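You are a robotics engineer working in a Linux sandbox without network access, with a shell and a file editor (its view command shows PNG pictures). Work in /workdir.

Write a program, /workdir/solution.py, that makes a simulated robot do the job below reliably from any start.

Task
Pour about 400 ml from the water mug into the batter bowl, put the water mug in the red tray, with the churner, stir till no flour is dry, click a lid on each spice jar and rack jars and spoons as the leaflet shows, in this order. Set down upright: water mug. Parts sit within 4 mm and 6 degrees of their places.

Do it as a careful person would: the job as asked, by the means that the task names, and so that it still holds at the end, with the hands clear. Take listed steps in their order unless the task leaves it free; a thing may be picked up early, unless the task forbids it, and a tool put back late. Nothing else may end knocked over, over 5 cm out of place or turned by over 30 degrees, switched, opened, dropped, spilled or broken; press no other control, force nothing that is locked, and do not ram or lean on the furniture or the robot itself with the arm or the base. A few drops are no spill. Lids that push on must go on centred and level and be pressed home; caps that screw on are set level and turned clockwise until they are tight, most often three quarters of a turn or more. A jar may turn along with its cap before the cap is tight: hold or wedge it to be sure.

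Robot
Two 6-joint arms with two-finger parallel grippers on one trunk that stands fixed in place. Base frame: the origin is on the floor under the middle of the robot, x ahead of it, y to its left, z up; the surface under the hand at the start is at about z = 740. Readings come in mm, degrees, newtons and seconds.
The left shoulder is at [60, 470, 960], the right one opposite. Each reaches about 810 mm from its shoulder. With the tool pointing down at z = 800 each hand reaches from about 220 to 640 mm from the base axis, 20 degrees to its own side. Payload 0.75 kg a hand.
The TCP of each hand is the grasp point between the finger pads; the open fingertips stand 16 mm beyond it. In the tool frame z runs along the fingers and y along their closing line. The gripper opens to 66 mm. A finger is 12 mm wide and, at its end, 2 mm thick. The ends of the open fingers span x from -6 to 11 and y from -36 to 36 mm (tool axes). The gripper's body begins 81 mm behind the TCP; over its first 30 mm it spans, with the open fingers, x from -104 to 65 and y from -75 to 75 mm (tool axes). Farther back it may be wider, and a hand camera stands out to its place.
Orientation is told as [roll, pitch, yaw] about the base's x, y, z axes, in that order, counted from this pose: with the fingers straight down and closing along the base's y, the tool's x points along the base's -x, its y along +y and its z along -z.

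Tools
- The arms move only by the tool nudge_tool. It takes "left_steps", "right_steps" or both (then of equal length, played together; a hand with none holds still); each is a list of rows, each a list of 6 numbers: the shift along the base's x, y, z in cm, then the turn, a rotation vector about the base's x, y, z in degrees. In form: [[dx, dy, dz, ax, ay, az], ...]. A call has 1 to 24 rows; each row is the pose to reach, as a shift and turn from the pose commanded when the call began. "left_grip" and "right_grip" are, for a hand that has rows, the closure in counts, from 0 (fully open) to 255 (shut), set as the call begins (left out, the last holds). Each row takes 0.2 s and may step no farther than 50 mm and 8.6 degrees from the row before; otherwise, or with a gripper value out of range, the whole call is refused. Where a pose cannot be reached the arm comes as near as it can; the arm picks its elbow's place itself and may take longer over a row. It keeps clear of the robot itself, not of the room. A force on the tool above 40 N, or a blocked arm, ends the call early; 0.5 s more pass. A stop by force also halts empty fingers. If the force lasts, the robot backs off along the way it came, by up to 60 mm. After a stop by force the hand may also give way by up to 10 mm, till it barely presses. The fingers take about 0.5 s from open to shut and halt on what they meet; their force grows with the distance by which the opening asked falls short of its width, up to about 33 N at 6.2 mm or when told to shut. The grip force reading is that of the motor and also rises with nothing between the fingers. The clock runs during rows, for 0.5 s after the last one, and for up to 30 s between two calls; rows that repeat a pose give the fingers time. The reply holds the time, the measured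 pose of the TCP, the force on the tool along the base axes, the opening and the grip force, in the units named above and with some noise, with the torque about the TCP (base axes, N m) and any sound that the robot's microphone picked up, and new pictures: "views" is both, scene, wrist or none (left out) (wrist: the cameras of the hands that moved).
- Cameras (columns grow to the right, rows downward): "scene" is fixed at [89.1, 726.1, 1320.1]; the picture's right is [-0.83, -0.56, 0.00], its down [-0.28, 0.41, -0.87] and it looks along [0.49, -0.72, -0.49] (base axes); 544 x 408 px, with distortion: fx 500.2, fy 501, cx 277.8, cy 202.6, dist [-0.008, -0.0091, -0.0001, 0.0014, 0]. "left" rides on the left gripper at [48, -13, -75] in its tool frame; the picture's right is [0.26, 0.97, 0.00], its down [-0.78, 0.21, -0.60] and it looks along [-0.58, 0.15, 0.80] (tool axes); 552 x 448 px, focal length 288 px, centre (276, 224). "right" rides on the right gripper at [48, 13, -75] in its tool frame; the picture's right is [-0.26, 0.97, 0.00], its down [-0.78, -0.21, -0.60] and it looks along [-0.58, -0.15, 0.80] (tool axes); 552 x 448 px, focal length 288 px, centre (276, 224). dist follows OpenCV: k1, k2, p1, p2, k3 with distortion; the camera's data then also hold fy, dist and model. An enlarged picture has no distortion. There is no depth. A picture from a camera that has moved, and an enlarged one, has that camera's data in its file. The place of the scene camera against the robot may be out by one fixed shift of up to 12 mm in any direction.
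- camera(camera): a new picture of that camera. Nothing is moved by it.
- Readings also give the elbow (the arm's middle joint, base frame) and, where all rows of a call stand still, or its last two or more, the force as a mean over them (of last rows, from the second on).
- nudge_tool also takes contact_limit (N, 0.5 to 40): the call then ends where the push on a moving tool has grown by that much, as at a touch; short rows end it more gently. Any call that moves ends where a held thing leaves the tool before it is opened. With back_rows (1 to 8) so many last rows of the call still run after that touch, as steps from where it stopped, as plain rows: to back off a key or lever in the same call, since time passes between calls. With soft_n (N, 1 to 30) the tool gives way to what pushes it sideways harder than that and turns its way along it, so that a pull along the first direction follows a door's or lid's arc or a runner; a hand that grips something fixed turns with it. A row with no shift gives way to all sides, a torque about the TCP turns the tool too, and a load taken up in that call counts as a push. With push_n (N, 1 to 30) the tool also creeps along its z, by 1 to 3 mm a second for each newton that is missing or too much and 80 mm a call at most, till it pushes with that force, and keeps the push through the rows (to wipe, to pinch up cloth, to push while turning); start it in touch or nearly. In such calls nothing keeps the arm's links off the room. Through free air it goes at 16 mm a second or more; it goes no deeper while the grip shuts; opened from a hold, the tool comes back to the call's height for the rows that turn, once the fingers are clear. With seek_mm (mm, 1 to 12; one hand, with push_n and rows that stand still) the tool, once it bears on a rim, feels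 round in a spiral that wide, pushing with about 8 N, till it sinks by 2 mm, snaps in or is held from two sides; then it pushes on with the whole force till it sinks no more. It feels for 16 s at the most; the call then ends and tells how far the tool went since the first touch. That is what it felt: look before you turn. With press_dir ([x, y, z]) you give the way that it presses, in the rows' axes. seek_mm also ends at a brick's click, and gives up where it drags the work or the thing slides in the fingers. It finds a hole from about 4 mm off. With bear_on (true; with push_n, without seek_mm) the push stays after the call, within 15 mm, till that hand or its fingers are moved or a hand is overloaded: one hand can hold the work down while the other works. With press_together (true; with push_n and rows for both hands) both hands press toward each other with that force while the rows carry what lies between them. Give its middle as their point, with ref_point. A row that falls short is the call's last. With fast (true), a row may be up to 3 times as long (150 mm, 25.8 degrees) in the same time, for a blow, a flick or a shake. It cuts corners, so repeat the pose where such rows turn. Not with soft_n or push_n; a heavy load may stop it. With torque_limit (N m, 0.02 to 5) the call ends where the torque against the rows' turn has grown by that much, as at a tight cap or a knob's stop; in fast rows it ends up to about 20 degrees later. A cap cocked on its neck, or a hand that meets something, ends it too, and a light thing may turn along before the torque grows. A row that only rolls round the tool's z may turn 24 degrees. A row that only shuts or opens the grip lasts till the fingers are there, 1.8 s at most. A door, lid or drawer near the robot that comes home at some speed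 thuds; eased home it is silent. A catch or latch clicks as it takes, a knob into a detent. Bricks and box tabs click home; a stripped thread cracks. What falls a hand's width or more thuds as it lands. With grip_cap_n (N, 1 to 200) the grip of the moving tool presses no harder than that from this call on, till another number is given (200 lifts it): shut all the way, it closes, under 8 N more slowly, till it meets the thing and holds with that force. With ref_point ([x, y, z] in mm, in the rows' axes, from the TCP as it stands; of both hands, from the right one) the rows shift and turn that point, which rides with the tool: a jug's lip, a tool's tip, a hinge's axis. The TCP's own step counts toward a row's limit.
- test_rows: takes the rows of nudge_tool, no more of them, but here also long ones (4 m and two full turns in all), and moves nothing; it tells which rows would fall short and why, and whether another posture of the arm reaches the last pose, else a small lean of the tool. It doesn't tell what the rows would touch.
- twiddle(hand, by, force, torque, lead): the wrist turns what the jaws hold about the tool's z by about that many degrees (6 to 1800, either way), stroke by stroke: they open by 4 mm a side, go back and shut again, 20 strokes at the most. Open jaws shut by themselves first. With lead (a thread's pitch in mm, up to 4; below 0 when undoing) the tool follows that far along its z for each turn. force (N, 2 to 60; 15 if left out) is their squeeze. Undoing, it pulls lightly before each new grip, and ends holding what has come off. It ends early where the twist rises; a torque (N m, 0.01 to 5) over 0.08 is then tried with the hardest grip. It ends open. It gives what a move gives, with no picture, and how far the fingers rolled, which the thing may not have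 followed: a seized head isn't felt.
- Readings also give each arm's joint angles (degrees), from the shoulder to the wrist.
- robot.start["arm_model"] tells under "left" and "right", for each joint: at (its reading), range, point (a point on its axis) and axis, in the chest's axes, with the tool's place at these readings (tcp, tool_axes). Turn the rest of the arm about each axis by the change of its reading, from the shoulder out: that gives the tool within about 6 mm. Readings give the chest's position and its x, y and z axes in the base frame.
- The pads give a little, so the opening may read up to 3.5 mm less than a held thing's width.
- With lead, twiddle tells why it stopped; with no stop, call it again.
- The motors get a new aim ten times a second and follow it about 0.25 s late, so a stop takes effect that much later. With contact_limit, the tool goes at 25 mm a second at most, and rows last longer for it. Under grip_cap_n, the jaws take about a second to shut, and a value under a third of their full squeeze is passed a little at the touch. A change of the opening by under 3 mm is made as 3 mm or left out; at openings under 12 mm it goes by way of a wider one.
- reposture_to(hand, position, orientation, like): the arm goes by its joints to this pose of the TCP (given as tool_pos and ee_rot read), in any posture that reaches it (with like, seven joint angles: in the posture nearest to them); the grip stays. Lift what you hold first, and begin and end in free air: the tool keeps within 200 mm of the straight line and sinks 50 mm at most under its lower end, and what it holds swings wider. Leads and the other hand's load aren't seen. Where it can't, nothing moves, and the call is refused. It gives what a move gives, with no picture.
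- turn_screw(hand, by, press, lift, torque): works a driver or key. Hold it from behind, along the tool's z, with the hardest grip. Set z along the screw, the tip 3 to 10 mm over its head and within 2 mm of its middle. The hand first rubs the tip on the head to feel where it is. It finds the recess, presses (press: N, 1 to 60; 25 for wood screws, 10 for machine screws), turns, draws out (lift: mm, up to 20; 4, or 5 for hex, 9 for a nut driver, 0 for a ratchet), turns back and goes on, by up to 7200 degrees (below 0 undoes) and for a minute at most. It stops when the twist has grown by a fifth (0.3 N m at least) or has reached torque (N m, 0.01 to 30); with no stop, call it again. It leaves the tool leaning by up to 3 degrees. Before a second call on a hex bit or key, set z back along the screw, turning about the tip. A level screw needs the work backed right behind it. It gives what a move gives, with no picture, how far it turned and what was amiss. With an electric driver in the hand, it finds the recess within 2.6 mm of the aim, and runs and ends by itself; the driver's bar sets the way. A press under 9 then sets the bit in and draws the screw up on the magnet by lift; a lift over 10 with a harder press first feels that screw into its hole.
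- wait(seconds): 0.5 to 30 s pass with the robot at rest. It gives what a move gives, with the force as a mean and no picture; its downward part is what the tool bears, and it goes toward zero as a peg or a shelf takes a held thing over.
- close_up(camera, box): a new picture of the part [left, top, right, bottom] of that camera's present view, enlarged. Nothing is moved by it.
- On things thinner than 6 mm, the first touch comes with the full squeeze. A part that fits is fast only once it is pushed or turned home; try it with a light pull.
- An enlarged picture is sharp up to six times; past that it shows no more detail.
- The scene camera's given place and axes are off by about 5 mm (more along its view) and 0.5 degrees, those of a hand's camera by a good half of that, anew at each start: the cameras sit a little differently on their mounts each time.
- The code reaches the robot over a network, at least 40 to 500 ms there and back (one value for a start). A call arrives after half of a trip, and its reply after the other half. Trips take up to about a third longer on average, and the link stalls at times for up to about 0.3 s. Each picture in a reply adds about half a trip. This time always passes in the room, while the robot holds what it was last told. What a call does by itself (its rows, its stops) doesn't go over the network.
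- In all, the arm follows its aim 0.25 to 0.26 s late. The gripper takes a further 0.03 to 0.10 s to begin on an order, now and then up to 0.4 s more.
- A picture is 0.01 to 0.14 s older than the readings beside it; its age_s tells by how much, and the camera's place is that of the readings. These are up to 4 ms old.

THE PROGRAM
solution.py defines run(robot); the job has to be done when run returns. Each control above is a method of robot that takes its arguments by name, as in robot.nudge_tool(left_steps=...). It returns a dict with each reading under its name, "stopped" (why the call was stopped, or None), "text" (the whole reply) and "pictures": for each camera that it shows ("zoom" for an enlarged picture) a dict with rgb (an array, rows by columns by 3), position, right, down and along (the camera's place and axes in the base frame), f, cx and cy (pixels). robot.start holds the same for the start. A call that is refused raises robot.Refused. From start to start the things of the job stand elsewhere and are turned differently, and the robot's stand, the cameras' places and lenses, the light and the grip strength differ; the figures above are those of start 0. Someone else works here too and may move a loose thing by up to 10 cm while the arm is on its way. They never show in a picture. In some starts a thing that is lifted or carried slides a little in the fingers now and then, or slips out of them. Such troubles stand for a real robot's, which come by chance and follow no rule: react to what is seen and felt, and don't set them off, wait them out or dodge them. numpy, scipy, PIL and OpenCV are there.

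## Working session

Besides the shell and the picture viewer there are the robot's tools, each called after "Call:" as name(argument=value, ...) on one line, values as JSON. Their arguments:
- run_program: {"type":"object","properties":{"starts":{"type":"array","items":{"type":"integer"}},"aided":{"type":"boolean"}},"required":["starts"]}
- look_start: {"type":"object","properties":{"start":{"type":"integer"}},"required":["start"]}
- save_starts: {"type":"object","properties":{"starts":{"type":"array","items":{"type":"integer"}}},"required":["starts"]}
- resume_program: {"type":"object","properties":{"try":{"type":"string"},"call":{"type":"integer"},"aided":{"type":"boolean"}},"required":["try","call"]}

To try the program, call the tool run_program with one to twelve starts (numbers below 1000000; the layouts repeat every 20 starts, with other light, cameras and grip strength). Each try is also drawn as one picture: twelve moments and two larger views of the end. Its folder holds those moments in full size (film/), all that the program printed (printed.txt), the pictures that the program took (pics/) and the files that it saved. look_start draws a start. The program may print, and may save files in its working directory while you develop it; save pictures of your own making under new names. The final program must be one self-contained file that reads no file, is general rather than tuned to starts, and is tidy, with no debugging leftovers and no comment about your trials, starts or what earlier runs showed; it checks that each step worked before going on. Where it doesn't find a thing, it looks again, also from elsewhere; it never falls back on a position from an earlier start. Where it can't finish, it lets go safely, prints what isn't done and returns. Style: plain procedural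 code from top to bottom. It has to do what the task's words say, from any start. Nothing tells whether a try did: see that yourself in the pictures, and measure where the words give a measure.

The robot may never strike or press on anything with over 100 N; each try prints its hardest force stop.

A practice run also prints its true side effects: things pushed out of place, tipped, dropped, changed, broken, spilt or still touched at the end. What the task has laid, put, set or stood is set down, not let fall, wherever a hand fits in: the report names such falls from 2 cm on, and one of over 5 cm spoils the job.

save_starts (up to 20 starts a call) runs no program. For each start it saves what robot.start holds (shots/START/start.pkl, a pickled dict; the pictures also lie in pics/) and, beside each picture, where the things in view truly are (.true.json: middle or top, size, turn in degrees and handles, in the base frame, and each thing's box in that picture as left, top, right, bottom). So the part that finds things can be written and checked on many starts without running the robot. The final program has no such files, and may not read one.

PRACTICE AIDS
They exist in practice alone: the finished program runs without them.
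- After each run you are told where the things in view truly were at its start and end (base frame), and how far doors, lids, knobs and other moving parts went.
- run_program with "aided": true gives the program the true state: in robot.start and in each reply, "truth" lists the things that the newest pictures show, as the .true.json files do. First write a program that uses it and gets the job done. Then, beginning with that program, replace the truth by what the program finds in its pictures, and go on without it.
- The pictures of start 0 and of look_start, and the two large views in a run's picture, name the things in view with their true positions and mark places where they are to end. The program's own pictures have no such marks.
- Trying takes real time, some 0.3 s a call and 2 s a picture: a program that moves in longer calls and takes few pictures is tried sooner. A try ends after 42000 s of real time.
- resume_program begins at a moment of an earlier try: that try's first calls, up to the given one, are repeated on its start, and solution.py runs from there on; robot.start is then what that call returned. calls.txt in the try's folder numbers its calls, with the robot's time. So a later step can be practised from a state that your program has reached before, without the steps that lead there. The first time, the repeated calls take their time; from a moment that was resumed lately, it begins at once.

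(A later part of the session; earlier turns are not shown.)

```bash
cd /workdir; cat parts/g_batter.py; cat parts/dbg.py exp/dry.py
```

```text
# ---------------------------------------------------------------- the batter

POUR, POUR_SHORT = 400.0, 35.0  # ml: what is asked, and how much less will still do
MUG_DEPTHS = np.arange(2.5, MUG_HEIGHT)
MUG_BORE = np.maximum(36.6 + 0.0165 * MUG_DEPTHS, 41.5 - 0.36 * (MUG_HEIGHT - MUG_DEPTHS))
FLOW_HEAD = 3.0  # how far the water stands over the lip when it has all but stopped running
PINCH_GIVE = 3.5  # how much farther the mug tips than the fingers
STIR_RADIUS, STIR_STEP, STIR_ROUNDS = 56.0, 26.0, 5
BATTER_LEVEL, BATTER_RADIUS = 42.0, 71.0


def water_up_to(level):
    return np.pi * np.sum(MUG_BORE ** 2 * np.clip(level - MUG_DEPTHS + 0.5, 0, 1)) / 1000


def water_kept(tilt):
    """How much stays in the mug at a tilt."""
    c, s = np.cos(np.radians(tilt)), np.sin(np.radians(tilt))
    surface = np.max(MUG_DEPTHS * c - MUG_BORE * s) + FLOW_HEAD
    half_angle = np.arccos(np.clip((MUG_DEPTHS * c - surface) / s / MUG_BORE, -1, 1))
    return np.sum(MUG_BORE ** 2 * (half_angle - np.sin(2 * half_angle) / 2)) / 1000


def tilt_keeping(water):
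    tilts = np.arange(88, 4.9, -0.5)
    return np.interp(water, [water_kept(tilt) for tilt in tilts], tilts, left=96)


def water_line(view, mug):
    """The height of the sharpest edge on the mug's far inner wall, and how sharp it is."""
    levels = np.arange(4, 120, 0.5)
    outs = np.array([direction(heading(mug.origin - view.place) + angle) for angle in range(-70, 71, 4)])
    wall = mug.origin + np.interp(levels, MUG_DEPTHS, MUG_BORE)[:, None, None] * outs + levels[:, None, None] * UP
    pixels = project(view, wall)
    inward = unit(pixels - project(view, wall + UP))
    logs = np.log(view.rgb + 4)
    steps = [sample(logs, pixels + k * inward) for k in (-6, -2, 2, 6)]
    edge = steps[2] - steps[1] - (steps[1] - steps[0] + steps[3] - steps[2]) / 2
    sharpness = length(np.mean(np.clip(edge, -0.15, 0.15) * shows(view, wall)[..., None], axis=1))
    return levels[sharpness.argmax()], sharpness.max()


def water_in_mug():
    """Measure the water in the standing mug, from more sides till two looks agree."""
    mug, levels = the('mug'), []
    hand = nearer_hand(mug.origin)
    set_gap(hand, FULL_GAP)
    for swerve, tilt in ((0, 5), (30, 6), (-30, 6), (0, 14), (20, 20), (-20, 20), (0, 28)):
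        q = eye_pose(hand, mug.origin + 120 * UP, 175, azimuth_to(hand, mug.origin) + swerve, tilt)
        if strain(q) == np.inf or path_clearance(hand, [q]) < 15:
            continue
        travel(hand, q)
        view = take_view(hand)
        if not measure(view, mug):
            if levels:
                continue
            lose(mug)
        level, _ = water_line(enlarge(view, mug.origin + 100 * UP, 55), mug)
        agreeing = [other for other in levels if abs(other - level) < 4]
        if agreeing:
            return water_up_to(np.mean(agreeing + [level]))
        levels.append(level)
    raise Trouble('the water in the mug could not be measured')


def pour_pose(stance, tilt):
    """The mug's pose while pouring. Its foot stays over the bowl as long as water could run down its wall."""
    outward = azimuth_to(stance.hand, the('bowl').origin)
    middle, way = the('bowl').origin - stance.nearer * direction(outward), outward - 85 * stance.hold.side
    ahead = np.interp(tilt, [0, 25, 35, 45, 55, 65, 80], [-50, 0, 12, 17, 5, -20, -30])
    angle = np.radians(max(tilt, 1))
    height = max(92 + min((ahead + 98) / np.tan(angle), MUG_HEIGHT * np.cos(angle)), 118)
    height += np.interp(tilt, [0, 25, 60, 80], [30, 11, 5, 0])
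    frame = rot_z(way) @ rot_y(tilt)
    return at(middle + ahead * direction(way), height) - frame @ [MUG_RIM, 0, MUG_HEIGHT], frame @ stance.hold.lip.T


def pour_strain(stance, last_tilt):
    """How awkward the pour is with this hold."""
    hand, hold = stance.hand, stance.hold
    poses = [pour_pose(stance, tilt) for tilt in np.linspace(0, last_tilt, 14)]
    path = np.array(joint_path(hand, [(origin + axes @ hold.point, axes @ hold.axes) for origin, axes in poses], np.zeros(6)))
    if not all(map(within_limits, path)) or abs(np.diff(path, axis=0)).max() > 30 or abs(path[:, 3]).max() > 130:
        return np.inf
    points = np.concatenate(arm_points(hand, path, 5) + tuple(origin + bulk_points(the('mug')) @ axes.T for origin, axes in poses))
    if clearance(points, known_things(the('mug'), the('bowl'))) < 10:
        return np.inf
    return max(0, 45 - path[:, 2].min()) / 7 + max(0, 20 - abs(path[:, 4]).min()) / 5


def tip_mug(stance, water, rest):
    """Bring the mug over the bowl, tip it till only the rest of its water is left, and right it again."""
    hand = stance.hand
    first = max(tilt_keeping(water) - 12, 2)
    last = tilt_keeping(rest) - PINCH_GIVE

    def path(tilts):
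        return joint_path(hand, [carry_pose(hand, *pour_pose(stance, tilt)) for tilt in tilts], state.arms[hand].q)

    # This far out the shoulder can hold the full mug but not lift it, so it only sinks.
    start = np.array(path(np.arange(0, first, 2)))
    start[:, 1] = np.minimum.accumulate(start[::-1, 1])[::-1]
    travel(hand, start[0])
    check_load(hand)
    state.pours += 1
    follow(hand, start)
    for tilts in (np.arange(first, last, 1.6), [last] * 5, [last] * 4, np.linspace(last, 0, 24)[1:]):
        follow(hand, path(tilts))
    check_load(hand)


def mug_stance():
    """The hold that serves best to take the mug and to pour. `nearer` is off the bowl's middle."""
    mug, choices = the('mug'), []
    for pick in stances_at(mug, site_of(mug), HOLDS['mug']):
        swerve = abs(wrap(forward(work_pose(pick)[1]) - azimuth_to(pick.hand, mug.origin)))
        if swerve < 30:
            cost = pick.cost + pick.hold.cost + swerve / 10
            for nearer in (0, 12, 24):
                stance = Record(**vars(pick), nearer=nearer)
                choices.append((cost + nearer / 14 + pour_strain(stance, 88), stance))
    cost, stance = min(choices, key=lambda choice: choice[0], default=(np.inf, None))
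    if cost == np.inf:
        raise Trouble('no hold of the mug reaches over the bowl')
    return stance


def pour():
    """Pour what is still missing, set the mug down and measure what is left in it."""
    mug, bowl = the('mug'), the('bowl')
    need(mug, bowl)
    water = water_in_mug()
    state.water = state.water or water
    while state.water - water < POUR - POUR_SHORT and water > 10:
        if state.pours > 1:
            raise Trouble('only %d ml have been poured' % (state.water - water))
        stance = mug_stance()
        pick_up(mug, stance)
        check_load(stance.hand)
        watch(OTHER[stance.hand], bowl)
        tip_mug(stance, water, state.water - POUR)
        put_aside(stance.hand)
        water = water_in_mug()


def in_tray():
    return abs(to_local(the('tray'), the('mug').origin)[:2]).max() < 10


def look_at_tray():
    tray = the('tray')
    hand = nearer_hand(tray.origin)
    inspect(hand, tray, at(tray.origin, 90), tool_axes(azimuth_to(hand, tray.origin), 30))


def mug_to_tray():
    mug, tray = the('mug'), the('tray')
    need(mug, tray)
    if not in_tray():
        look_at_tray()
        put = fetch(mug, make_site(tray.origin + TRAY_FLOOR * UP, None, tray))
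        set_down(put)
        inspect(put.hand, mug, *work_pose(put))
        look_at_tray()
    if not in_tray():
        raise Trouble('the mug is off the middle of the tray')


def stir_poses(hand, places):
    """Tool poses that put the upright churner's tip at these places, which count from the middle of the bowl's foot."""
    bowl = the('bowl').origin
    fingers = rot_y(90) @ state.arms[hand].grasp.axes[2]
    axes = rot_z(azimuth_to(hand, bowl) - heading(fingers)) @ rot_y(90)
    return [carry_pose(hand, bowl + place - axes @ [114, 0, SHAFT_HEIGHT], axes) for place in places]


def dipped(place):
    """The churner's tip in the batter, as near to a place as the wall allows."""
    radius = min(length(place[:2]), STIR_RADIUS)
    return radius * direction(heading(place)) + np.interp(radius, [45, 56], [28, 33]) * UP


def spiral():
    """Places from the middle of the bowl out to its wall and back."""
    places, turns = [60 * UP], 0
    while turns < 11:
        radius = np.interp(turns, [0, 4.5, 7, 11], [10, STIR_RADIUS, STIR_RADIUS, 10])
        places.append(dipped(radius * direction(360 * turns)))
        turns += min(1 / 8, STIR_STEP / (2 * np.pi * radius))
    return places


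def dabs(lumps):
    """Places that push each lump under and stir round it."""
    places = []
    for lump in lumps:
        above = dipped(lump) + 28 * UP
        places += [above, above, dipped(lump)] + [dipped(lump + 11 * direction(angle)) for angle in range(0, 480, 60)] + [above]
    return places


def look_into_bowl(hand):
    """A view of the batter from as steeply above as a hand gets, high over the hand that stirs."""
    target, poses = at(the('bowl').origin, BATTER_LEVEL), []
    for distance, slant, roll in product((440, 500, 560), range(22, 56, 2), (0, 160, -160)):
        q = eye_pose(hand, target, distance, azimuth_to(hand, target), slant + (18 if roll else -18), roll)
        poses.append((slant / 5 + distance / 150 + strain(q), q))
    set_gap(hand, FULL_GAP)
    travel(hand, min(poses, key=lambda pose: pose[0])[1])
    return take_view(hand)


def dry_lumps(view):
    """The white patches on the batter as they are now: area and place in the bowl, the largest first."""
    bowl = the('bowl').origin
    view = enlarge(view, at(bowl, BATTER_LEVEL), 85)
    spots = np.stack(np.meshgrid(*[np.arange(-BATTER_RADIUS, BATTER_RADIUS)] * 2, [BATTER_LEVEL]), -1)[:, :, 0]
    rays = view.place - bowl - spots
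    at_rim = spots + rays * (BOWL_HEIGHT - BATTER_LEVEL) / rays[..., 2:]
    inside = (length(spots[..., :2]) < BATTER_RADIUS) & (length(at_rim[..., :2]) < BOWL_RIM - 8) & shows(view, bowl + spots)
    colours = sample(view.colour, project(view, bowl + spots))
    white = inside & (colours[..., 0] > 0.12) & (colours[..., 1] > -0.13) & (colours[..., 2] > 0.1)
    count, patches = cv2.connectedComponents(cv2.morphologyEx(white.astype(np.uint8), cv2.MORPH_OPEN, np.ones((3, 3))))
    lumps = [(np.sum(patches == number), spots[patches == number].mean(0)) for number in range(1, count)]
    return sorted(lumps, key=lambda lump: -lump[0])


def take_churner():
    churner, bowl = the('churner'), the('bowl')
    need(churner)
    picks = stances_at(churner, site_of(churner), HOLDS['churner'])
    picks = [pick for pick in picks if apart(SHOULDER[pick.hand], bowl.origin) < 745]
    if not picks:
        raise Trouble('no hand reaches both the churner and the bowl')
    pick_up(churner, picks[0])
    check_load(picks[0].hand)
    return picks[0].hand


def stir():
    """Stir the whole bowl, then the lumps that the other hand's camera still sees."""
    bowl = the('bowl')
    need(bowl)
    hand = next((hand for hand in SIDE if carries(hand, 'churner')), None) or take_churner()
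    inspect(hand, bowl, at(bowl.origin, 60), tool_axes(azimuth_to(hand, bowl.origin), 42))
    travel(hand, joints_for(hand, *stir_poses(hand, [110 * UP])[0]))
    check_load(hand)
    view = look_into_bowl(OTHER[hand])
    aside = 35 * direction(azimuth_to(view.hand, bowl.origin))
    places = spiral()
    for _ in range(STIR_ROUNDS):
        places += [places[-1] * [1, 1, 0] + 60 * UP, aside + 75 * UP] + [aside + 90 * UP] * 3
        follow(hand, joint_path(hand, stir_poses(hand, places), state.arms[hand].q), in_touch=True)
        check_load(hand)
        lumps = dry_lumps(view)
        if not lumps:
            return
        places = spiral() if sum(area for area, _ in lumps) > 1500 else dabs([place for _, place in lumps[:4]])
    state.undone.append('wet the last lumps of flour')


def put_churner_back():
    for hand in SIDE:
        if carries(hand, 'churner'):
            put_aside(hand)


# ---- development harness
import pickle, time, traceback, os, sys
np.set_printoptions(precision=1, suppress=True, linewidth=200)
SWITCH = open('/workdir/dev_switch').read(); WALL = 50
LOG = []; T0 = time.time()
DBG = open('dbg.txt', 'w', buffering=1) if os.getcwd().startswith('/workdir/runs') else sys.stdout
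def D(*a): print('[%d]' % getattr(getattr(state, 'robot', None), 'n', 0), *['%.1f' % x if isinstance(x, (float, np.floating)) else x for x in a], file=DBG)
class Proxy:
    def __init__(s, r, n=0): s._r = r; s.start = r.start; s.Refused = r.Refused; s.n = n; s.truth = []; s.last = None; s.t = 0
    def __getattr__(s, name):
        f = getattr(s._r, name)
        def g(**k):
            if s.n > 1700: raise RuntimeError('call cap')
            if time.time() - T0 > WALL * 60: raise RuntimeError('wall cap')
            try: r = f(**k)
            except s.Refused as e: s.n += 1; D('REFUSED', name, str(e)[:200]); LOG.append((name, k, None)); raise
            s.n += 1; d = dict(r, wall=time.time() - T0); s.t = r.get('t', s.t)
            if 'left_tool_pos' in r: s.last = r
            if r.get('truth') and d.get('pictures'): s.truth = r['truth']
            if d.get('pictures'):
                d['pictures'] = {c: dict(p, rgb=cv2.imencode('.png', np.ascontiguousarray(p['rgb']))[1]) for c, p in d['pictures'].items()}
            extra = [l for l in r['text'].split('\n') if not l.startswith(('t:', 'left_', 'right_', 'chest', 'picture', 'truth', 'left joints', 'right joints', 'stops so far')) and l.strip()]
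            if extra and name != 'camera' and name != 'close_up': D('TEXT', ' / '.join(extra)[:300])
            LOG.append((name, k, d)); return r
        return g
def dump(): pickle.dump((dict(state.robot.start), LOG), open('log.pkl', 'wb'))
def checkpoint(tag):
    d = {k: v for k, v in vars(state).items() if k not in ('robot',)}
    pickle.dump((state.robot.n, d), open('ck_%d.pkl' % state.robot.n, 'wb'))
def restore(robot, path):
    n, d = pickle.load(open('/workdir/runs/' + path + '.pkl', 'rb')); vars(state).update(d); state.robot = Proxy(robot, n)
def F(h): return np.array(state.robot.last[h + '_wrist_force'])
def S(s): return '%s tilt%d sw%d c%.1f r%d' % (s.hand[0], np.degrees(np.arccos(-s.hold.axes[2, 2])) + .5, wrap(forward(work_pose(s)[1]) - azimuth_to(s.hand, s.site.origin)), s.cost, apart(s.site.origin, SHOULDER[s.hand]))
def TR(thing):
    w = {'capped': thing.name, 'jar': thing.name}.get(thing.kind, thing.kind); T = [t for t in state.robot.truth if w in t['name'] and 'centre' in t]
    if not T: return ''
    t = min(T, key=lambda t: apart(t['centre'], thing.origin)); return 'TRUE %s yaw %s tilt %s z %s' % (t['centre'], t['yaw'], t.get('tilt'), t.get('foot_top_z'))
def hook(name, before=None, after=None):
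    f = globals()[name]
    def g(*a, **k):
        pre = before(*a, **k) if before else None
        r = f(*a, **k)
        if after: after(pre, r, *a, **k)
        return r
    globals()[name] = g
def rel(s, o): p, a = held_pose(s.hand); return np.r_[(p - o) @ rot_z(s.yaw), np.degrees(a[:2, 2] @ rot_z(s.yaw)[:2, :2])]
_sight = sight
def sight(view, thing, spread, reaches=(8, 4, 2.5), *a):
    fit = _sight(view, thing, spread, reaches, *a)
    if reaches[0] > 8: D('  sight', thing.name, fit and 'match %.2f shown %.2f' % (fit.match, fit.shown), fit and to_local(thing, fit.origin), fit and turn_vector(thing.axes.T @ fit.axes), 'd', length(view.place - thing.origin))
    return fit
hook('match_rim', None, lambda p, r, v, o, *a: D('  rim', r[0], r[1] - o))
hook('water_line', None, lambda p, r, v, m: D('  level', r[0], '%.3f' % r[1], water_up_to(r[0])))
hook('grip', lambda t, s: D('GRIP', t.name, S(s)), lambda p, r, t, s: D('  gap', state.arms[s.hand].gap, 'off', state.arms[s.hand].grasp.origin + s.hold.axes.T @ s.hold.point, F(s.hand)))
hook('hover', lambda s, o: D('PUT', state.arms[s.hand].load.name, S(s)))
hook('lower', lambda s, o, a: rel(s, o), lambda p, r, s, o, a: D('  lower', a, p, '->', rel(s, o), F(s.hand)))
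hook('bear_down', lambda *a: state.snaps, lambda p, r, h, pt, a, f: D('  bear', f, 'snap', state.snaps - p, (tool_pose(h)[0] - pt) @ rot_z(forward(a)), F(h), state.arms[h].gap))
def _miss(h, p, a, *k): finish(h); return (tool_pose(h)[0] - p) @ rot_z(azimuth_to(h, p)), state.robot.n
hook('settle', _miss, lambda p, r, h, pt, a, *k: D('  settle', p[0], state.robot.n - p[1], _miss(h, pt, a)[0]))
hook('dry_lumps', None, lambda p, r, v: D('  lumps', [(int(a), q[:2].round()) for a, q in r], 'sim', state.robot.t, 'wall', (time.time() - T0) / 60))
hook('find_in', None, lambda p, r, v: D('FIND', len(v), [(t.name, t.status) for t in state.things if t.status in ('lost', 'missing')]))
hook('measure', lambda v, t: t.origin.copy(), lambda p, r, v, t: D('  seen', r, t.name, t.origin[:2], yaw_of(t), 'jump', apart(p, t.origin), TR(t)))
hook('survey', None, lambda p, r: D('SURVEY', [(t.name, t.status) for t in state.things if t.status != 'known'], [a.errors[:6] for a in state.arms.values()]))
hook('attempt', lambda w, *a: (checkpoint(w), D('=====', w, 'sim', state.robot.t, 'cpu', time.process_time(), 'wall', (time.time() - T0) / 60)))
hook('push', lambda t, l: (t.origin.copy(), yaw_of(t), D('PUSH', t.name, len(l), l[0], l[-1], TR(t))), lambda p, r, t, l: D('  pushed', t.name, p[0][:2], p[1], '->', t.origin[:2], yaw_of(t), TR(t)))
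hook('probe', None, lambda p, r, s, m: D('  probe', r, rel(s, m), F(s.hand)))
hook('tip_mug', lambda s, w, rest: D('TIP', w, rest, tilt_keeping(rest), 'nearer', s.nearer, 'side', s.hold.side, 'sim', state.robot.t), lambda p, r, s, w, rest: D('  tipped sim', state.robot.t, 'wall', (time.time() - T0) / 60, state.arms[s.hand].gap))
hook('water_in_mug', None, lambda p, r: D('WATER', r))
_print = print
def print(*a, **k):
    if 'file' in k: return _print(*a, **k)
    D('!!!', *a)
    if a[0].startswith(('Not', 'All')): _print(*a)
_run = run
def run(robot):
    try: main(robot)
    except Exception: D(traceback.format_exc()[-1200:]); _print('CRASH')
    D('END sim', state.robot.t, 'cpu', time.process_time()); dump()
def main(robot): _run(Proxy(robot))
# dry variant: the mug is only measured, the churner stays above the flour
def pour():
    D('water', water_in_mug()); s = mug_stance(); D('mug stance', S(s), s.nearer); look_at_tray()
_stir_poses = stir_poses
def stir_poses(hand, places): return _stir_poses(hand, [np.r_[p[:2], max(p[2], 110)] for p in places])
_dry = dry_lumps
def dry_lumps(view): _dry(view); return []
```

```bash
cd /workdir; cat tools/log.sh; ls -d runs/028*; tools/log.sh 028_start102 355 400 170 | cut -c1-190
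```

```text
#!/bin/bash
# log.sh RUN from to
grep -av 'TEXT stops so far: [0-9]*, the hardest at [0-9]* N$' /workdir/runs/$1/dbg.txt | awk -F'[][]' -v a=$2 -v b=$3 '$2>=a && $2<=b' | sed 's/  */ /g; s/\[ /[/g; s/ \]/]/g' | cut -c1-${4:-170}
runs/028_start100
runs/028_start101
runs/028_start102
runs/028_start103
runs/028_start105
runs/028_start106
runs/028_start109
runs/028_start111
runs/028_start112
runs/028_start115
runs/028_start117
runs/028_start119
[355] probe True [-1.3 0.3 -6.5 1. -0.2] [-1.7 -0.9 1.2]
[356] lower [-1.5] [-1.3 0.3 7.5 1. -0.2] -> [0.5 -0.6 0.9 -0.1 0.1] [12.4 6.4 0.1]
[356] ===== rack the coriander jar sim 685.2 cpu 58.0 wall 13.8
[356] GRIP coriander r tilt20 sw8 c0.0 r507
[357] sight coriander match 0.93 shown 1.00 [-0.4 0.3 0.2] [0. 0. -0.] d 177.6
[357] seen True coriander [302.2 -23.7] -67.4 jump 0.6 TRUE [295.0, -24.0, 769.0] yaw -163.0 tilt 0 z [740.0, 798.0]
[359] settle [-1.4 -0.5 -0.3] 1 [-0.5 -0.2 -0.3]
[360] gap 46.9 off [1.1 -0.2 -0.7] [-2.6 -5. 1.1]
[361] sight rack match 1.00 shown 0.42 [-0.3 0.2 -0.2] [-0. 0. 0.] d 250.3
[361] seen True rack [678.7 -233.3] -79.8 jump 0.1 TRUE [672.0, -235.0, 754.0] yaw -80.0 tilt 0 z [740.0, 768.0]
[361] sight coriander match 0.25 shown 0.53 [-0. -0. 1.9] [-0. 0. -0.] d 140.3
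[361] PUT coriander r tilt20 sw31 c0.2 r633
[363] settle [-0. 0.9 4.1] 1 [-0.5 -0.2 2.1]
[364] probe True [-2. 1.3 -8.8 0.8 -0.6] [-5.5 -1.8 0.8]
[365] lower [-1.5] [-2. 1.3 5.2 0.8 -0.6] -> [-0.6 -0.6 -1.3 0. -0.1] [5. 1. 9.3]
[365] ===== rack spoon 1 sim 700.6 cpu 58.3 wall 14.0
[365] GRIP spoon 1 r tilt20 sw-9 c3.7 r350
[366] sight spoon 1 match 1.00 shown 0.93 [0.4 0.1 0.4] [-0. 0. 0.1] d 196.1
[366] seen True spoon 1 [391.9 -356.8] -170.6 jump 0.3 TRUE [385.0, -357.0, 758.0] yaw -171.0 tilt 1 z [739.0, 776.0]
[367] sight spoon 1 match 1.00 shown 0.70 [-0.3 0.2 -0.2] [0. -0. 0.1] d 157.6
[371] settle [2. 0.7 0.4] 3 [-0.1 1.5 0.4]
[373] settle [-0.1 1.5 0.4] 1 [0.2 -1. -0.2]
[375] gap 19.0 off [-1.5 0.2 -0.3] [-1.3 -0.3 0.5]
[376] sight rack match 0.98 shown 0.38 [-0.4 -0.4 0.2] [0. 0. 0.2] d 332.5
[376] seen True rack [677.8 -233.5] -79.6 jump 0.9 TRUE [672.0, -235.0, 754.0] yaw -80.0 tilt 0 z [740.0, 768.0]
[376] PUT spoon 1 r tilt20 sw-4 c2.0 r651
[378] settle [-0.2 -0.6 3.7] 1 [-0.9 -0.2 0.1]
[381] lower (7, 3, -0.5) [0.8 0.3 13.2 0.2 -0.2] -> [-1.4 -0.3 -0.1 0.1 -0.] [-6.5 -1.9 1.6]
[382] sight spoon 1 match 1.00 shown 0.95 [-2.2 -2.6 0.4] [-0. 0. -7.] d 222.6
[382] seen True spoon 1 [694.4 -303.3] -176.8 jump 3.5 TRUE [688.0, -305.0, 772.0] yaw -177.0 tilt 1 z [753.0, 790.0]
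[382] !!! While trying to rack spoon 1: spoon 1 is off the middle of its slot.
[382] !!! While trying to rack spoon 1: no hand can bring the spoon 1 to its place.
[383] !!! While trying to rack spoon 1: no hand can bring the spoon 1 to its place.
[383] !!! While trying to rack spoon 1: no hand can bring the spoon 1 to its place.
[383] !!! While trying to rack spoon 1: no hand can bring the spoon 1 to its place.
[383] !!! While trying to rack spoon 1: no hand can bring the spoon 1 to its place.
[383] !!! While trying to rack spoon 1: no hand can bring the spoon 1 to its place.
[383] !!! While trying to rack spoon 1: no hand can bring the spoon 1 to its place.
[383] !!! While trying to rack spoon 1: no hand can bring the spoon 1 to its place.
[383] !!! While trying to rack spoon 1: no hand can bring the spoon 1 to its place.
[383] ===== rack spoon 2 sim 728.7 cpu 59.6 wall 14.5
[383] GRIP spoon 2 r tilt20 sw97 c1.0 r551
[384] sight spoon 2 match 1.00 shown 0.98 [1.5 0.1 -0.2] [0. -0. -1.2] d 225.1
[384] seen True spoon 2 [607.4 -541.8] -91.0 jump 1.7 TRUE [599.0, -542.0, 758.0] yaw -91.0 tilt 1 z [739.0, 776.0]
[385] sight spoon 2 match 1.00 shown 0.70 [-0.3 0. -0.4] [0. -0. 0.5] d 158.8
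[388] settle [0.1 -2.1 -0.6] 2 [-0.2 0.5 -0.4]
[389] settle [-0.5 0.5 0.1] 0 [-0.5 0.5 0.1]
[391] gap 19.4 off [1.1 -0. 4.3] [6.5 -2. -0.1]
[392] sight rack match 1.00 shown 0.49 [-0.2 0.9 -0.] [-0. -0. -0.1] d 332.1
[392] seen True rack [678.6 -233.4] -79.7 jump 0.8 TRUE [672.0, -235.0, 754.0] yaw -80.0 tilt 0 z [740.0, 768.0]
[392] PUT spoon 2 r tilt20 sw0 c2.2 r650
[396] settle [1.6 -2.1 0.3] 3 [-0.9 -0.2 -2.2]
[399] lower (7, 3, -0.5) [1.1 0.2 10.7 -0.3 -0.2] -> [-2.4 -0. 4.3 0.8 -0.1] [1.1 0.4 1.5]
```

```bash
cd /workdir; tools/log.sh 028_start100 205 250 170 | cut -c1-170; echo; tools/log.sh 028_start115 250 330 170 | cut -c1-170
```

```text
[205] settle [-4.9 0.6 -7.6] 3 [0.3 -0.2 -0.6]
[208] probe False [1.1 -0.3 -2.2 0.4 0.3] [-1.2 -1.1 7.]
[210] settle [2.5 1.8 -8.7] 2 [0.9 0.1 1.1]
[213] probe False [3. -1.5 0.2 0. 0.3] [-10.4 -6.8 7.8]
[217] settle [1. -4.7 -6.3] 4 [-1. 0.2 -2.2]
[220] probe False [1.3 1.1 -2.1 0.1 -0.2] [3. 2.4 5.8]
[222] settle [-2.5 4.3 -8.5] 2 [-0.1 -0.4 -0.7]
[225] probe False [1.7 -1.1 -1.3 0.2 0.5] [-2.7 -0.8 5.7]
[226] settle [-0.1 -4.1 -7.8] 1 [0.2 0.6 -1.4]
[229] probe False [1.3 -0.6 -3.8 0.4 0.2] [-7. -4.9 5.8]
[230] settle [4.6 1.3 -10.3] 1 [1.1 0.5 2.5]
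[233] probe False [1.9 0.4 -2.1 0.3 -0.2] [-3.6 -2.1 6.]
[236] settle [-7.3 0.2 -8.6] 3 [0.2 -0.1 0.3]
[239] probe False [0.7 0.2 -2.4 0.4 -0.2] [-10.2 -6.5 7.]
[239] !!! While trying to rack the turmeric jar: the rack is not where it was.
[244] FIND 3 []
[244] PUT turmeric r tilt49 sw0 c0.0 r555
[247] settle [-2.1 2.3 -4.8] 1 [0.5 -1.8 2.2]
[250] lower (7, 3, -0.5) [0.5 -2. 15.2 0. 0.2] -> [1.9 -1.1 0. -0.4 0.] [-4. -4.2 5.4]
[250] GRIP turmeric r tilt49 sw0 c0.0 r557

[251] settle [0.2 3.9 1.7] 1 [-0.4 -0.5 -1.]
[252] probe True [-1.8 -0. -7.7 1.4 -0.2] [-10.8 -8.4 0.1]
[253] lower [-1.5] [-1.8 -0. 6.3 1.4 -0.2] -> [-0.6 -0.3 -0.6 0.3 0.] [10.8 8.2 -0.6]
[253] ===== rack spoon 1 sim 507.7 cpu 55.0 wall 11.9
[253] GRIP spoon 1 r tilt20 sw90 c1.0 r519
[254] sight spoon 1 match 0.90 shown 0.93 [1. -0.3 0.5] [0. 0. -1.3] d 193.1
[254] seen True spoon 1 [564.8 -346.5] -77.0 jump 0.9 TRUE [569.0, -342.0, 758.0] yaw -77.0 tilt 1 z [739.0, 776.0]
[255] sight spoon 1 match 1.00 shown 0.73 [0.5 -0.2 0.6] [0. -0. 0.3] d 155.7
[256] settle [-0.7 -0.7 -0.4] 0 [-0.7 -0.7 -0.4]
[257] settle [-1.1 -0.6 -0.7] 0 [-1.1 -0.6 -0.7]
[259] TEXT stopped in row 3 (right hand): the held thing left the tool; the commanded pose is now the measured one
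[259] !!! While trying to rack spoon 1: the spoon 1 is not where it was.
[265] FIND 3 []
[265] GRIP spoon 1 r tilt20 sw105 c1.2 r515
[266] sight spoon 1 match 0.84 shown 0.98 [0.3 -0.3 0.3] [0. 0. 0.1] d 193.1
[266] seen True spoon 1 [556.2 -329.6] -58.8 jump 0.5 TRUE [560.0, -326.0, 758.0] yaw -59.0 tilt 1 z [740.0, 776.0]
[267] sight spoon 1 match 0.88 shown 0.73 [0.4 -0.3 1.] [0. 0. 0.4] d 154.7
[269] settle [0.1 -1.3 0.5] 1 [-1.2 -0.3 -0.8]
[270] settle [-1.1 -0.1 -0.8] 0 [-1.1 -0.1 -0.8]
[272] !!! While trying to rack spoon 1: the spoon 1 is not where it was.
[277] FIND 3 []
[277] GRIP spoon 1 r tilt20 sw121 c1.3 r510
[278] sight spoon 1 match 0.88 shown 0.93 [-0.7 -0. -1.] [0. -0. 0.2] d 192.5
[278] seen True spoon 1 [548.5 -323.2] -41.9 jump 0.3 TRUE [553.0, -320.0, 758.0] yaw -42.0 tilt 1 z [740.0, 776.0]
[279] sight spoon 1 match 0.84 shown 0.73 [-0.2 -0.4 0.] [0. -0. 0.4] d 154.1
[280] settle [1.2 -0.1 0.8] 0 [1.2 -0.1 0.8]
[281] settle [0.5 0. -0.4] 0 [0.5 0. -0.4]
[283] gap 18.9 off [-1.8 0. -0.6] [-3.4 -1.3 2.3]
[284] sight rack match 0.98 shown 0.38 [0.4 0.1 0.3] [-0. 0. -0.] d 321.5
[284] seen True rack [575.1 -94.9] -85.7 jump 0.4 TRUE [579.0, -91.0, 754.0] yaw -86.0 tilt 0 z [740.0, 768.0]
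[284] PUT spoon 1 r tilt20 sw-25 c2.2 r601
[286] settle [2. 3.3 2.2] 1 [-0.6 0.9 -1.8]
[289] lower (7, 3, -0.5) [1. -0.3 11.1 -0.2 -0.2] -> [-0.1 1.4 -0.1 -0.3 -0.2] [-1.5 -1.1 3.1]
[290] sight spoon 1 match 1.00 shown 0.86 [0.6 -0.4 1.] [0. 0. 0.2] d 191.4
[290] seen True spoon 1 [580.9 -170.2] -175.4 jump 0.4 TRUE [585.0, -167.0, 772.0] yaw -175.0 tilt 1 z [753.0, 790.0]
[290] ===== rack spoon 2 sim 576.8 cpu 59.9 wall 12.9
[290] GRIP spoon 2 r tilt30 sw23 c2.5 r684
[291] sight spoon 2 match 1.00 shown 0.93 [1.3 0.4 1.] [-0. 0. -0.9] d 194.1
[291] seen True spoon 2 [743.2 -429.1] -153.8 jump 0.9 TRUE [748.0, -425.0, 758.0] yaw -154.0 tilt 1 z [739.0, 776.0]
[292] sight spoon 2 match 0.97 shown 0.75 [0.4 -0. 0.4] [-0. -0. 0.2] d 153.8
[293] settle [0.1 -0.8 0.3] 0 [0.1 -0.8 0.3]
[294] settle [0.7 -0.9 1.1] 0 [0.7 -0.9 1.1]
[296] !!! While trying to rack spoon 2: the spoon 2 is not where it was.
[301] FIND 3 []
[301] GRIP spoon 2 r tilt30 sw23 c3.6 r690
[302] sight spoon 2 match 0.93 shown 0.98 [0.7 0. 0.9] [0. 0. -0.2] d 193.5
[302] seen True spoon 2 [749.1 -427.9] -153.6 jump 0.3 TRUE [754.0, -424.0, 758.0] yaw -154.0 tilt 0 z [740.0, 775.0]
[303] sight spoon 2 match 1.00 shown 0.80 [0.2 0. 0.6] [0. -0. -0.1] d 151.2
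[306] settle [-1.5 -0.4 0.6] 2 [-0.7 0.5 -1.7]
[307] settle [-0.5 0.6 -1.3] 0 [-0.5 0.6 -1.3]
[309] gap 15.7 off [-4.3 0. -2.8] [-0.3 -0.8 0.9]
[310] sight rack match 1.00 shown 0.39 [-0.1 -0.2 0.] [-0. -0. 0.] d 327.3
[310] seen True rack [574.9 -94.8] -85.7 jump 0.1 TRUE [579.0, -91.0, 754.0] yaw -86.0 tilt 0 z [740.0, 768.0]
[310] PUT spoon 2 r tilt30 sw-20 c2.5 r580
[311] settle [-0.6 0.5 -2.] 0 [-0.6 0.5 -2.]
[314] lower (7, 3, -0.5) [0.8 -0.1 10.9 -0.2 0.1] -> [0.8 0.4 -1.7 -0.3 -0.1] [-1. -1.9 2.7]
[315] sight spoon 2 match 0.98 shown 1.00 [0.4 5.4 0.7] [0. 0. 6.2] d 190.8
[315] seen True spoon 2 [584.3 -228.3] -169.4 jump 5.4 TRUE [589.0, -225.0, 772.0] yaw -170.0 tilt 1 z [753.0, 790.0]
[315] !!! While trying to rack spoon 2: spoon 2 is off the middle of its slot.
[315] GRIP spoon 2 r tilt0 sw-14 c0.0 r577
[316] sight spoon 2 match 1.00 shown 0.91 [-0.3 -0.1 1.4] [0. 0. -0.7] d 252.7
[316] seen True spoon 2 [584.9 -228.2] -170.0 jump 0.6 TRUE [589.0, -225.0, 772.0] yaw -170.0 tilt 1 z [753.0, 790.0]
[317] sight spoon 2 match 1.00 shown 0.75 [0.3 -0. 0.9] [0. 0. 0.3] d 152.0
[318] settle [0.7 -0.4 -0.] 0 [0.7 -0.4 -0.]
[319] settle [0.7 -0.4 -0.2] 0 [0.7 -0.4 -0.2]
[321] gap 18.6 off [-2.3 0. -3.4] [-6.4 -3.7 0.8]
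[321] PUT spoon 2 r tilt0 sw-20 c1.9 r580
[324] settle [0.8 0.5 0.5] 2 [0.9 0.5 0.9]
[327] lower (7, 3, -0.5) [-0.6 -0.8 13.9 -0. -0.] -> [1. 0.2 -0.1 0.1 0.] [-0.2 0.7 2.9]
[328] sight spoon 2 match 1.00 shown 0.93 [0.4 0.8 1.4] [0. 0. 0.1] d 253.7
[328] seen True spoon 2 [583.6 -223.6] -175.7 jump 0.9 TRUE [588.0, -220.0, 772.0] yaw -176.0 tilt 1 z [753.0, 790.0]
[328] ===== take the hands away sim 638.1 cpu 63.4 wall 13.9
[329] !!! All done.
[329] END sim 640.8 cpu 63.4
```

```bash
cd /workdir; for r in 026 028; do echo == $r; for d in runs/${r}_*; do grep -a -A9 'GRIP spoon' $d/dbg.txt | grep -aE 'GRIP spoon|gap|!!!' | sed 's/  */ /g' | awk -v d=${d#runs/} '{printf "%s ", $0} /gap|!!!/{print d}' | cut -c1-130; done; done
```

```text
== 026
[652] GRIP spoon 1 r tilt20 sw-6 c0.0 r612 [661] gap 19.5 off [ 1.3 0.1 -0.4] [-8.5 -0.9 1.9] 026_start60
[722] GRIP spoon 2 r tilt10 sw0 c0.0 r584 [732] gap 22.0 off [ 3.5 0. -0.3] [ 1.6 -0.3 2.4] 026_start60
[522] GRIP spoon 2 r tilt0 sw-9 c0.0 r377 [531] gap 18.6 off [-2. 0. -1.5] [ 0. -0.8 3.3] 026_start61
[548] GRIP spoon 1 r tilt0 sw89 c0.6 r508 [557] gap 19.2 off [-1. -0.1 -1.7] [-2.9 0.1 2. ] 026_start61
[644] GRIP spoon 1 r tilt20 sw-9 c3.6 r352 [656] gap 18.9 off [ 0.1 -0.1 1.3] [3.7 0.9 0.4] 026_start62
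[679] GRIP spoon 1 r tilt20 sw-4 c2.6 r663 [688] gap 20.4 off [ 2. -0.1 -0.2] [5.9 1.2 1.7] 026_start62
[705] GRIP spoon 1 r tilt20 sw-5 c2.3 r657 [714] gap 19.6 off [ 2. -0.1 1.2] [-8.8 -1.8 1.6] 026_start62
[729] GRIP spoon 1 r tilt20 sw1 c0.0 r655 [739] gap 17.0 off [-6.1 0. -2.1] [4.1 0.9 2.2] 026_start62
[758] GRIP spoon 2 r tilt20 sw98 c1.0 r552 [767] gap 17.4 off [-1.2 -0.1 -3.2] [-0.7 0. 2.1] 026_start62
[783] GRIP spoon 2 r tilt20 sw-7 c0.4 r654 [792] gap 19.6 off [2.6 0.2 0. ] [-7.1 -2.8 1.5] 026_start62
[807] GRIP spoon 2 r tilt20 sw-3 c0.0 r658 [819] gap 18.9 off [-0.6 -0.1 1.3] [6. 0.8 0.3] 026_start62
[435] GRIP spoon 2 r tilt0 sw59 c0.3 r559 [446] gap 19.8 off [-1.2 -0. 0.3] [8.4 1.6 0.6] 026_start63
[832] GRIP spoon 2 r tilt20 sw0 c0.0 r516 [842] gap 18.6 off [0.9 0. 0.2] [-2.7 -0.3 2.2] 026_start63
[876] GRIP spoon 1 r tilt20 sw-12 c0.0 r634 [885] gap 18.4 off [ 2.6 0.1 -0.2] [-3.8 -2.1 2.5] 026_start63
[902] GRIP spoon 1 r tilt10 sw-5 c0.0 r617 [911] gap 18.6 off [ 0.9 -0.1 1.5] [-10.4 -4.5 0.5] 026_start63
[654] GRIP spoon 1 r tilt20 sw80 c0.9 r582 [665] gap 20.1 off [0.4 0.1 2.1] [ 4.3 -0.3 -0.2] 026_start66
[708] GRIP spoon 2 r tilt30 sw8 c0.1 r672 [717] gap 19.8 off [ 0.4 0.1 -0.8] [3.8 0.1 2.6] 026_start66
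[553] GRIP spoon 1 r tilt20 sw100 c1.1 r538 [562] gap 16.9 off [-1.3 0. -4.2] [ 1.1 -0.2 2.2] 026_start69
[596] GRIP spoon 2 r tilt30 sw-8 c0.1 r680 [606] gap 18.8 off [-0.3 -0. -0.3] [-1.4 -0.7 1.5] 026_start69
[331] GRIP spoon 2 r tilt0 sw79 c0.4 r542 [341] gap 19.2 off [-1. -0. 0.7] [-3.6 -1.4 1.5] 026_start71
[634] GRIP spoon 2 r tilt10 sw0 c0.0 r391 [643] gap 20.9 off [ 1.6 0.1 -0.4] [-2.8 -1.7 2.1] 026_start71
[692] GRIP spoon 1 r tilt20 sw-3 c0.0 r642 [702] gap 19.2 off [-0.4 0.1 0.7] [6.1 0.4 0.2] 026_start71
[339] GRIP spoon 1 r tilt0 sw-92 c0.7 r526 [348] gap 19.8 off [-0.2 -0.1 1.7] [-2.5 -0.7 0.5] 026_start72
[810] GRIP spoon 1 r tilt20 sw2 c0.0 r473 [820] gap 19.2 off [ 1.4 0.1 -1. ] [-3.4 0.3 0.5] 026_start72
[838] GRIP spoon 1 r tilt20 sw-14 c0.6 r623 [850] gap 18.3 off [-1.5 -0.1 1.7] [9.3 5.2 0.1] 026_start72
[882] GRIP spoon 2 r tilt10 sw20 c0.0 r603 [891] gap 19.2 off [ 0.6 -0.1 0.7] [-11.5 -1.5 1.8] 026_start72
[631] GRIP spoon 1 r tilt20 sw90 c1.0 r519 [645] gap 19.1 off [-1.6 -0. -0.8] [-4.4 -0.3 1.9] 026_start75
[674] GRIP spoon 2 r tilt30 sw24 c2.4 r683 [688] !!! While trying to rack spoon 2: something is under the right hand. 026_start75
[689] GRIP spoon 2 r tilt30 sw22 c2.1 r683 [700] gap 18.2 off [-2.9 0. -1.2] [-10.3 -0.4 1.5] 026_start75
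[574] GRIP spoon 2 r tilt20 sw-141 c1.7 r419 [587] gap 19.2 off [ 0.7 -0.1 2. ] [-0.3 -0.4 0.1] 026_start77
[634] GRIP spoon 1 r tilt20 sw-3 c0.0 r646 [643] gap 20.8 off [ 1.6 -0.1 0.1] [-4.4 0.2 2.2] 026_start77
[574] GRIP spoon 1 r tilt20 sw95 c1.0 r546 [583] gap 17.2 off [-1.3 -0.1 -3.9] [ 0.3 -0.3 1.4] 026_start78
[606] GRIP spoon 1 r tilt20 sw-14 c1.4 r630 [615] gap 19.5 off [1.4 0.1 0.4] [-6.2 -3.2 1.6] 026_start78
[641] GRIP spoon 1 r tilt30 sw-20 c5.9 r626 [650] gap 18.5 off [ 1.4 0. -0.3] [-2.5 -2.1 2.1] 026_start78
[665] GRIP spoon 1 r tilt20 sw-13 c1.1 r628 [674] gap 20.5 off [ 1.3 -0.1 0.3] [-2. -0.7 2.3] 026_start78
[705] GRIP spoon 2 r tilt10 sw-10 c0.0 r622 [714] gap 19.8 off [-0.1 0. -1.2] [-8.8 -0.8 1.4] 026_start78
[589] GRIP spoon 2 r tilt20 sw103 c1.3 r461 [602] gap 19.2 off [-1.3 0.1 1.7] [-2. 0.6 1.6] 026_start79
[624] GRIP spoon 1 r tilt20 sw96 c2.3 r567 [636] gap 18.9 off [-0.8 0.1 3.2] [ 8.2 -1.6 0.1] 026_start79
== 028
[335] GRIP spoon 2 r tilt15 sw152 c1.5 r595 [341] gap 19.4 off [-3. 0. -0.3] [-4.8 -0.3 2.1] 028_start100
[345] GRIP spoon 2 r tilt20 sw0 c0.0 r508 [354] gap 17.6 off [-3. -0.1 -1.4] [-2.9 0.3 1.1] 028_start100
[363] GRIP spoon 1 r tilt10 sw-10 c0.0 r612 [370] gap 18.0 off [-1.7 0. -1.4] [-11. -0.6 1.4] 028_start100
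[193] GRIP spoon 2 r tilt10 sw-9 c0.0 r377 [201] gap 18.7 off [-1.5 0.1 -1.3] [ 0.3 -1.2 2.1] 028_start101
[209] GRIP spoon 1 r tilt0 sw89 c0.6 r508 [216] gap 19.5 off [-1.5 -0.1 -0.7] [-2. -0.4 2.7] 028_start101
[365] GRIP spoon 1 r tilt20 sw-9 c3.7 r350 [375] gap 19.0 off [-1.5 0.2 -0.3] [-1.3 -0.3 0.5] 028_start102
[383] GRIP spoon 2 r tilt20 sw97 c1.0 r551 [391] gap 19.4 off [ 1.1 -0. 4.3] [ 6.5 -2. -0.1] 028_start102
[55] GRIP spoon 2 r tilt0 sw59 c0.3 r558 [62] gap 19.0 off [-2.7 -0.1 -1.9] [-7.6 -1.4 0.6] 028_start103
[559] GRIP spoon 1 r tilt30 sw-14 c0.2 r634 [570] gap 19.8 off [ 0.1 -0.1 0.7] [-0.7 0.1 1.3] 028_start103
[296] GRIP spoon 2 r tilt20 sw67 c1.0 r469 [302] gap 19.0 off [-0.1 0. 0.3] [-4.3 2.3 2.1] 028_start105
[309] GRIP spoon 1 r tilt10 sw0 c0.0 r625 [315] gap 20.4 off [ 0.3 -0. 0.6] [-9.2 2.1 2.6] 028_start105
[236] GRIP spoon 1 r tilt20 sw79 c0.9 r583 [244] gap 19.4 off [ 0.2 0. -0.1] [11.7 -0.9 0.3] 028_start106
[270] GRIP spoon 2 r tilt10 sw0 c0.0 r590 [277] gap 19.2 off [ 0.8 0. -0. ] [-0.4 -0.2 1.5] 028_start106
[220] GRIP spoon 1 r tilt20 sw100 c1.1 r539 [226] gap 20.0 off [-0.5 -0.1 -1.8] [-0.9 -0.5 2.1] 028_start109
[233] GRIP spoon 2 r tilt30 sw-10 c0.1 r683 [240] gap 18.5 off [ 1.7 -0. 0.8] [-5.4 -1.1 2.1] 028_start109
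[52] GRIP spoon 2 r tilt0 sw79 c0.4 r542 [58] gap 18.9 off [-3.3 0. -2.7] [0.5 0.6 2.3] 028_start111
[267] GRIP spoon 2 r tilt20 sw0 c0.0 r526 [274] gap 18.7 off [-2.1 -0. 1.7] [ 4.8 -1.3 0.3] 028_start111
[290] GRIP spoon 1 r tilt20 sw33 c2.7 r654 [298] gap 18.7 off [-1.2 -0.1 2.5] [10.4 -1. 0.6] 028_start111
[38] GRIP spoon 1 r tilt0 sw-92 c0.7 r527 [45] gap 19.2 off [-1. -0.1 -1.3] [-3.9 0.6 3.2] 028_start112
[386] GRIP spoon 1 r tilt20 sw0 c0.0 r494 [395] gap 18.2 off [-2.7 0.1 1.5] [ 5.7 -0.4 -0.1] 028_start112
[403] GRIP spoon 2 r tilt10 sw16 c0.0 r605 [410] gap 20.3 off [0.1 0.1 1.3] [ 7. 0.8 -1. ] 028_start112
[253] GRIP spoon 1 r tilt20 sw90 c1.0 r519 [259] !!! While trying to rack spoon 1: the spoon 1 is not where it was. 028_start115
[265] GRIP spoon 1 r tilt20 sw105 c1.2 r515 [272] !!! While trying to rack spoon 1: the spoon 1 is not where it was. 028_start115
[277] GRIP spoon 1 r tilt20 sw121 c1.3 r510 [283] gap 18.9 off [-1.8 0. -0.6] [-3.4 -1.3 2.3] 028_start115
[290] GRIP spoon 2 r tilt30 sw23 c2.5 r684 [296] !!! While trying to rack spoon 2: the spoon 2 is not where it was. 028_start115
[301] GRIP spoon 2 r tilt30 sw23 c3.6 r690 [309] gap 15.7 off [-4.3 0. -2.8] [-0.3 -0.8 0.9] 028_start115
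[315] GRIP spoon 2 r tilt0 sw-14 c0.0 r577 [321] gap 18.6 off [-2.3 0. -3.4] [-6.4 -3.7 0.8] 028_start115
[313] GRIP spoon 2 r tilt20 sw-142 c1.7 r418 [319] gap 19.5 off [-0.4 0.1 -1.1] [-0.7 -0.7 2.8] 028_start117
[342] GRIP spoon 1 r tilt20 sw9 c0.0 r646 [349] gap 19.8 off [-0.7 -0.1 0.7] [-3.6 0. 2.8] 028_start117
[295] GRIP spoon 2 r tilt20 sw103 c1.3 r461 [301] gap 17.3 off [-1.5 -0.1 -2.1] [ 3.1 -0.7 0.8] 028_start119
[307] GRIP spoon 1 r tilt10 sw96 c0.9 r567 [314] gap 18.7 off [-0.9 -0.1 1.4] [-10.4 0.9 1.8] 028_start119
```

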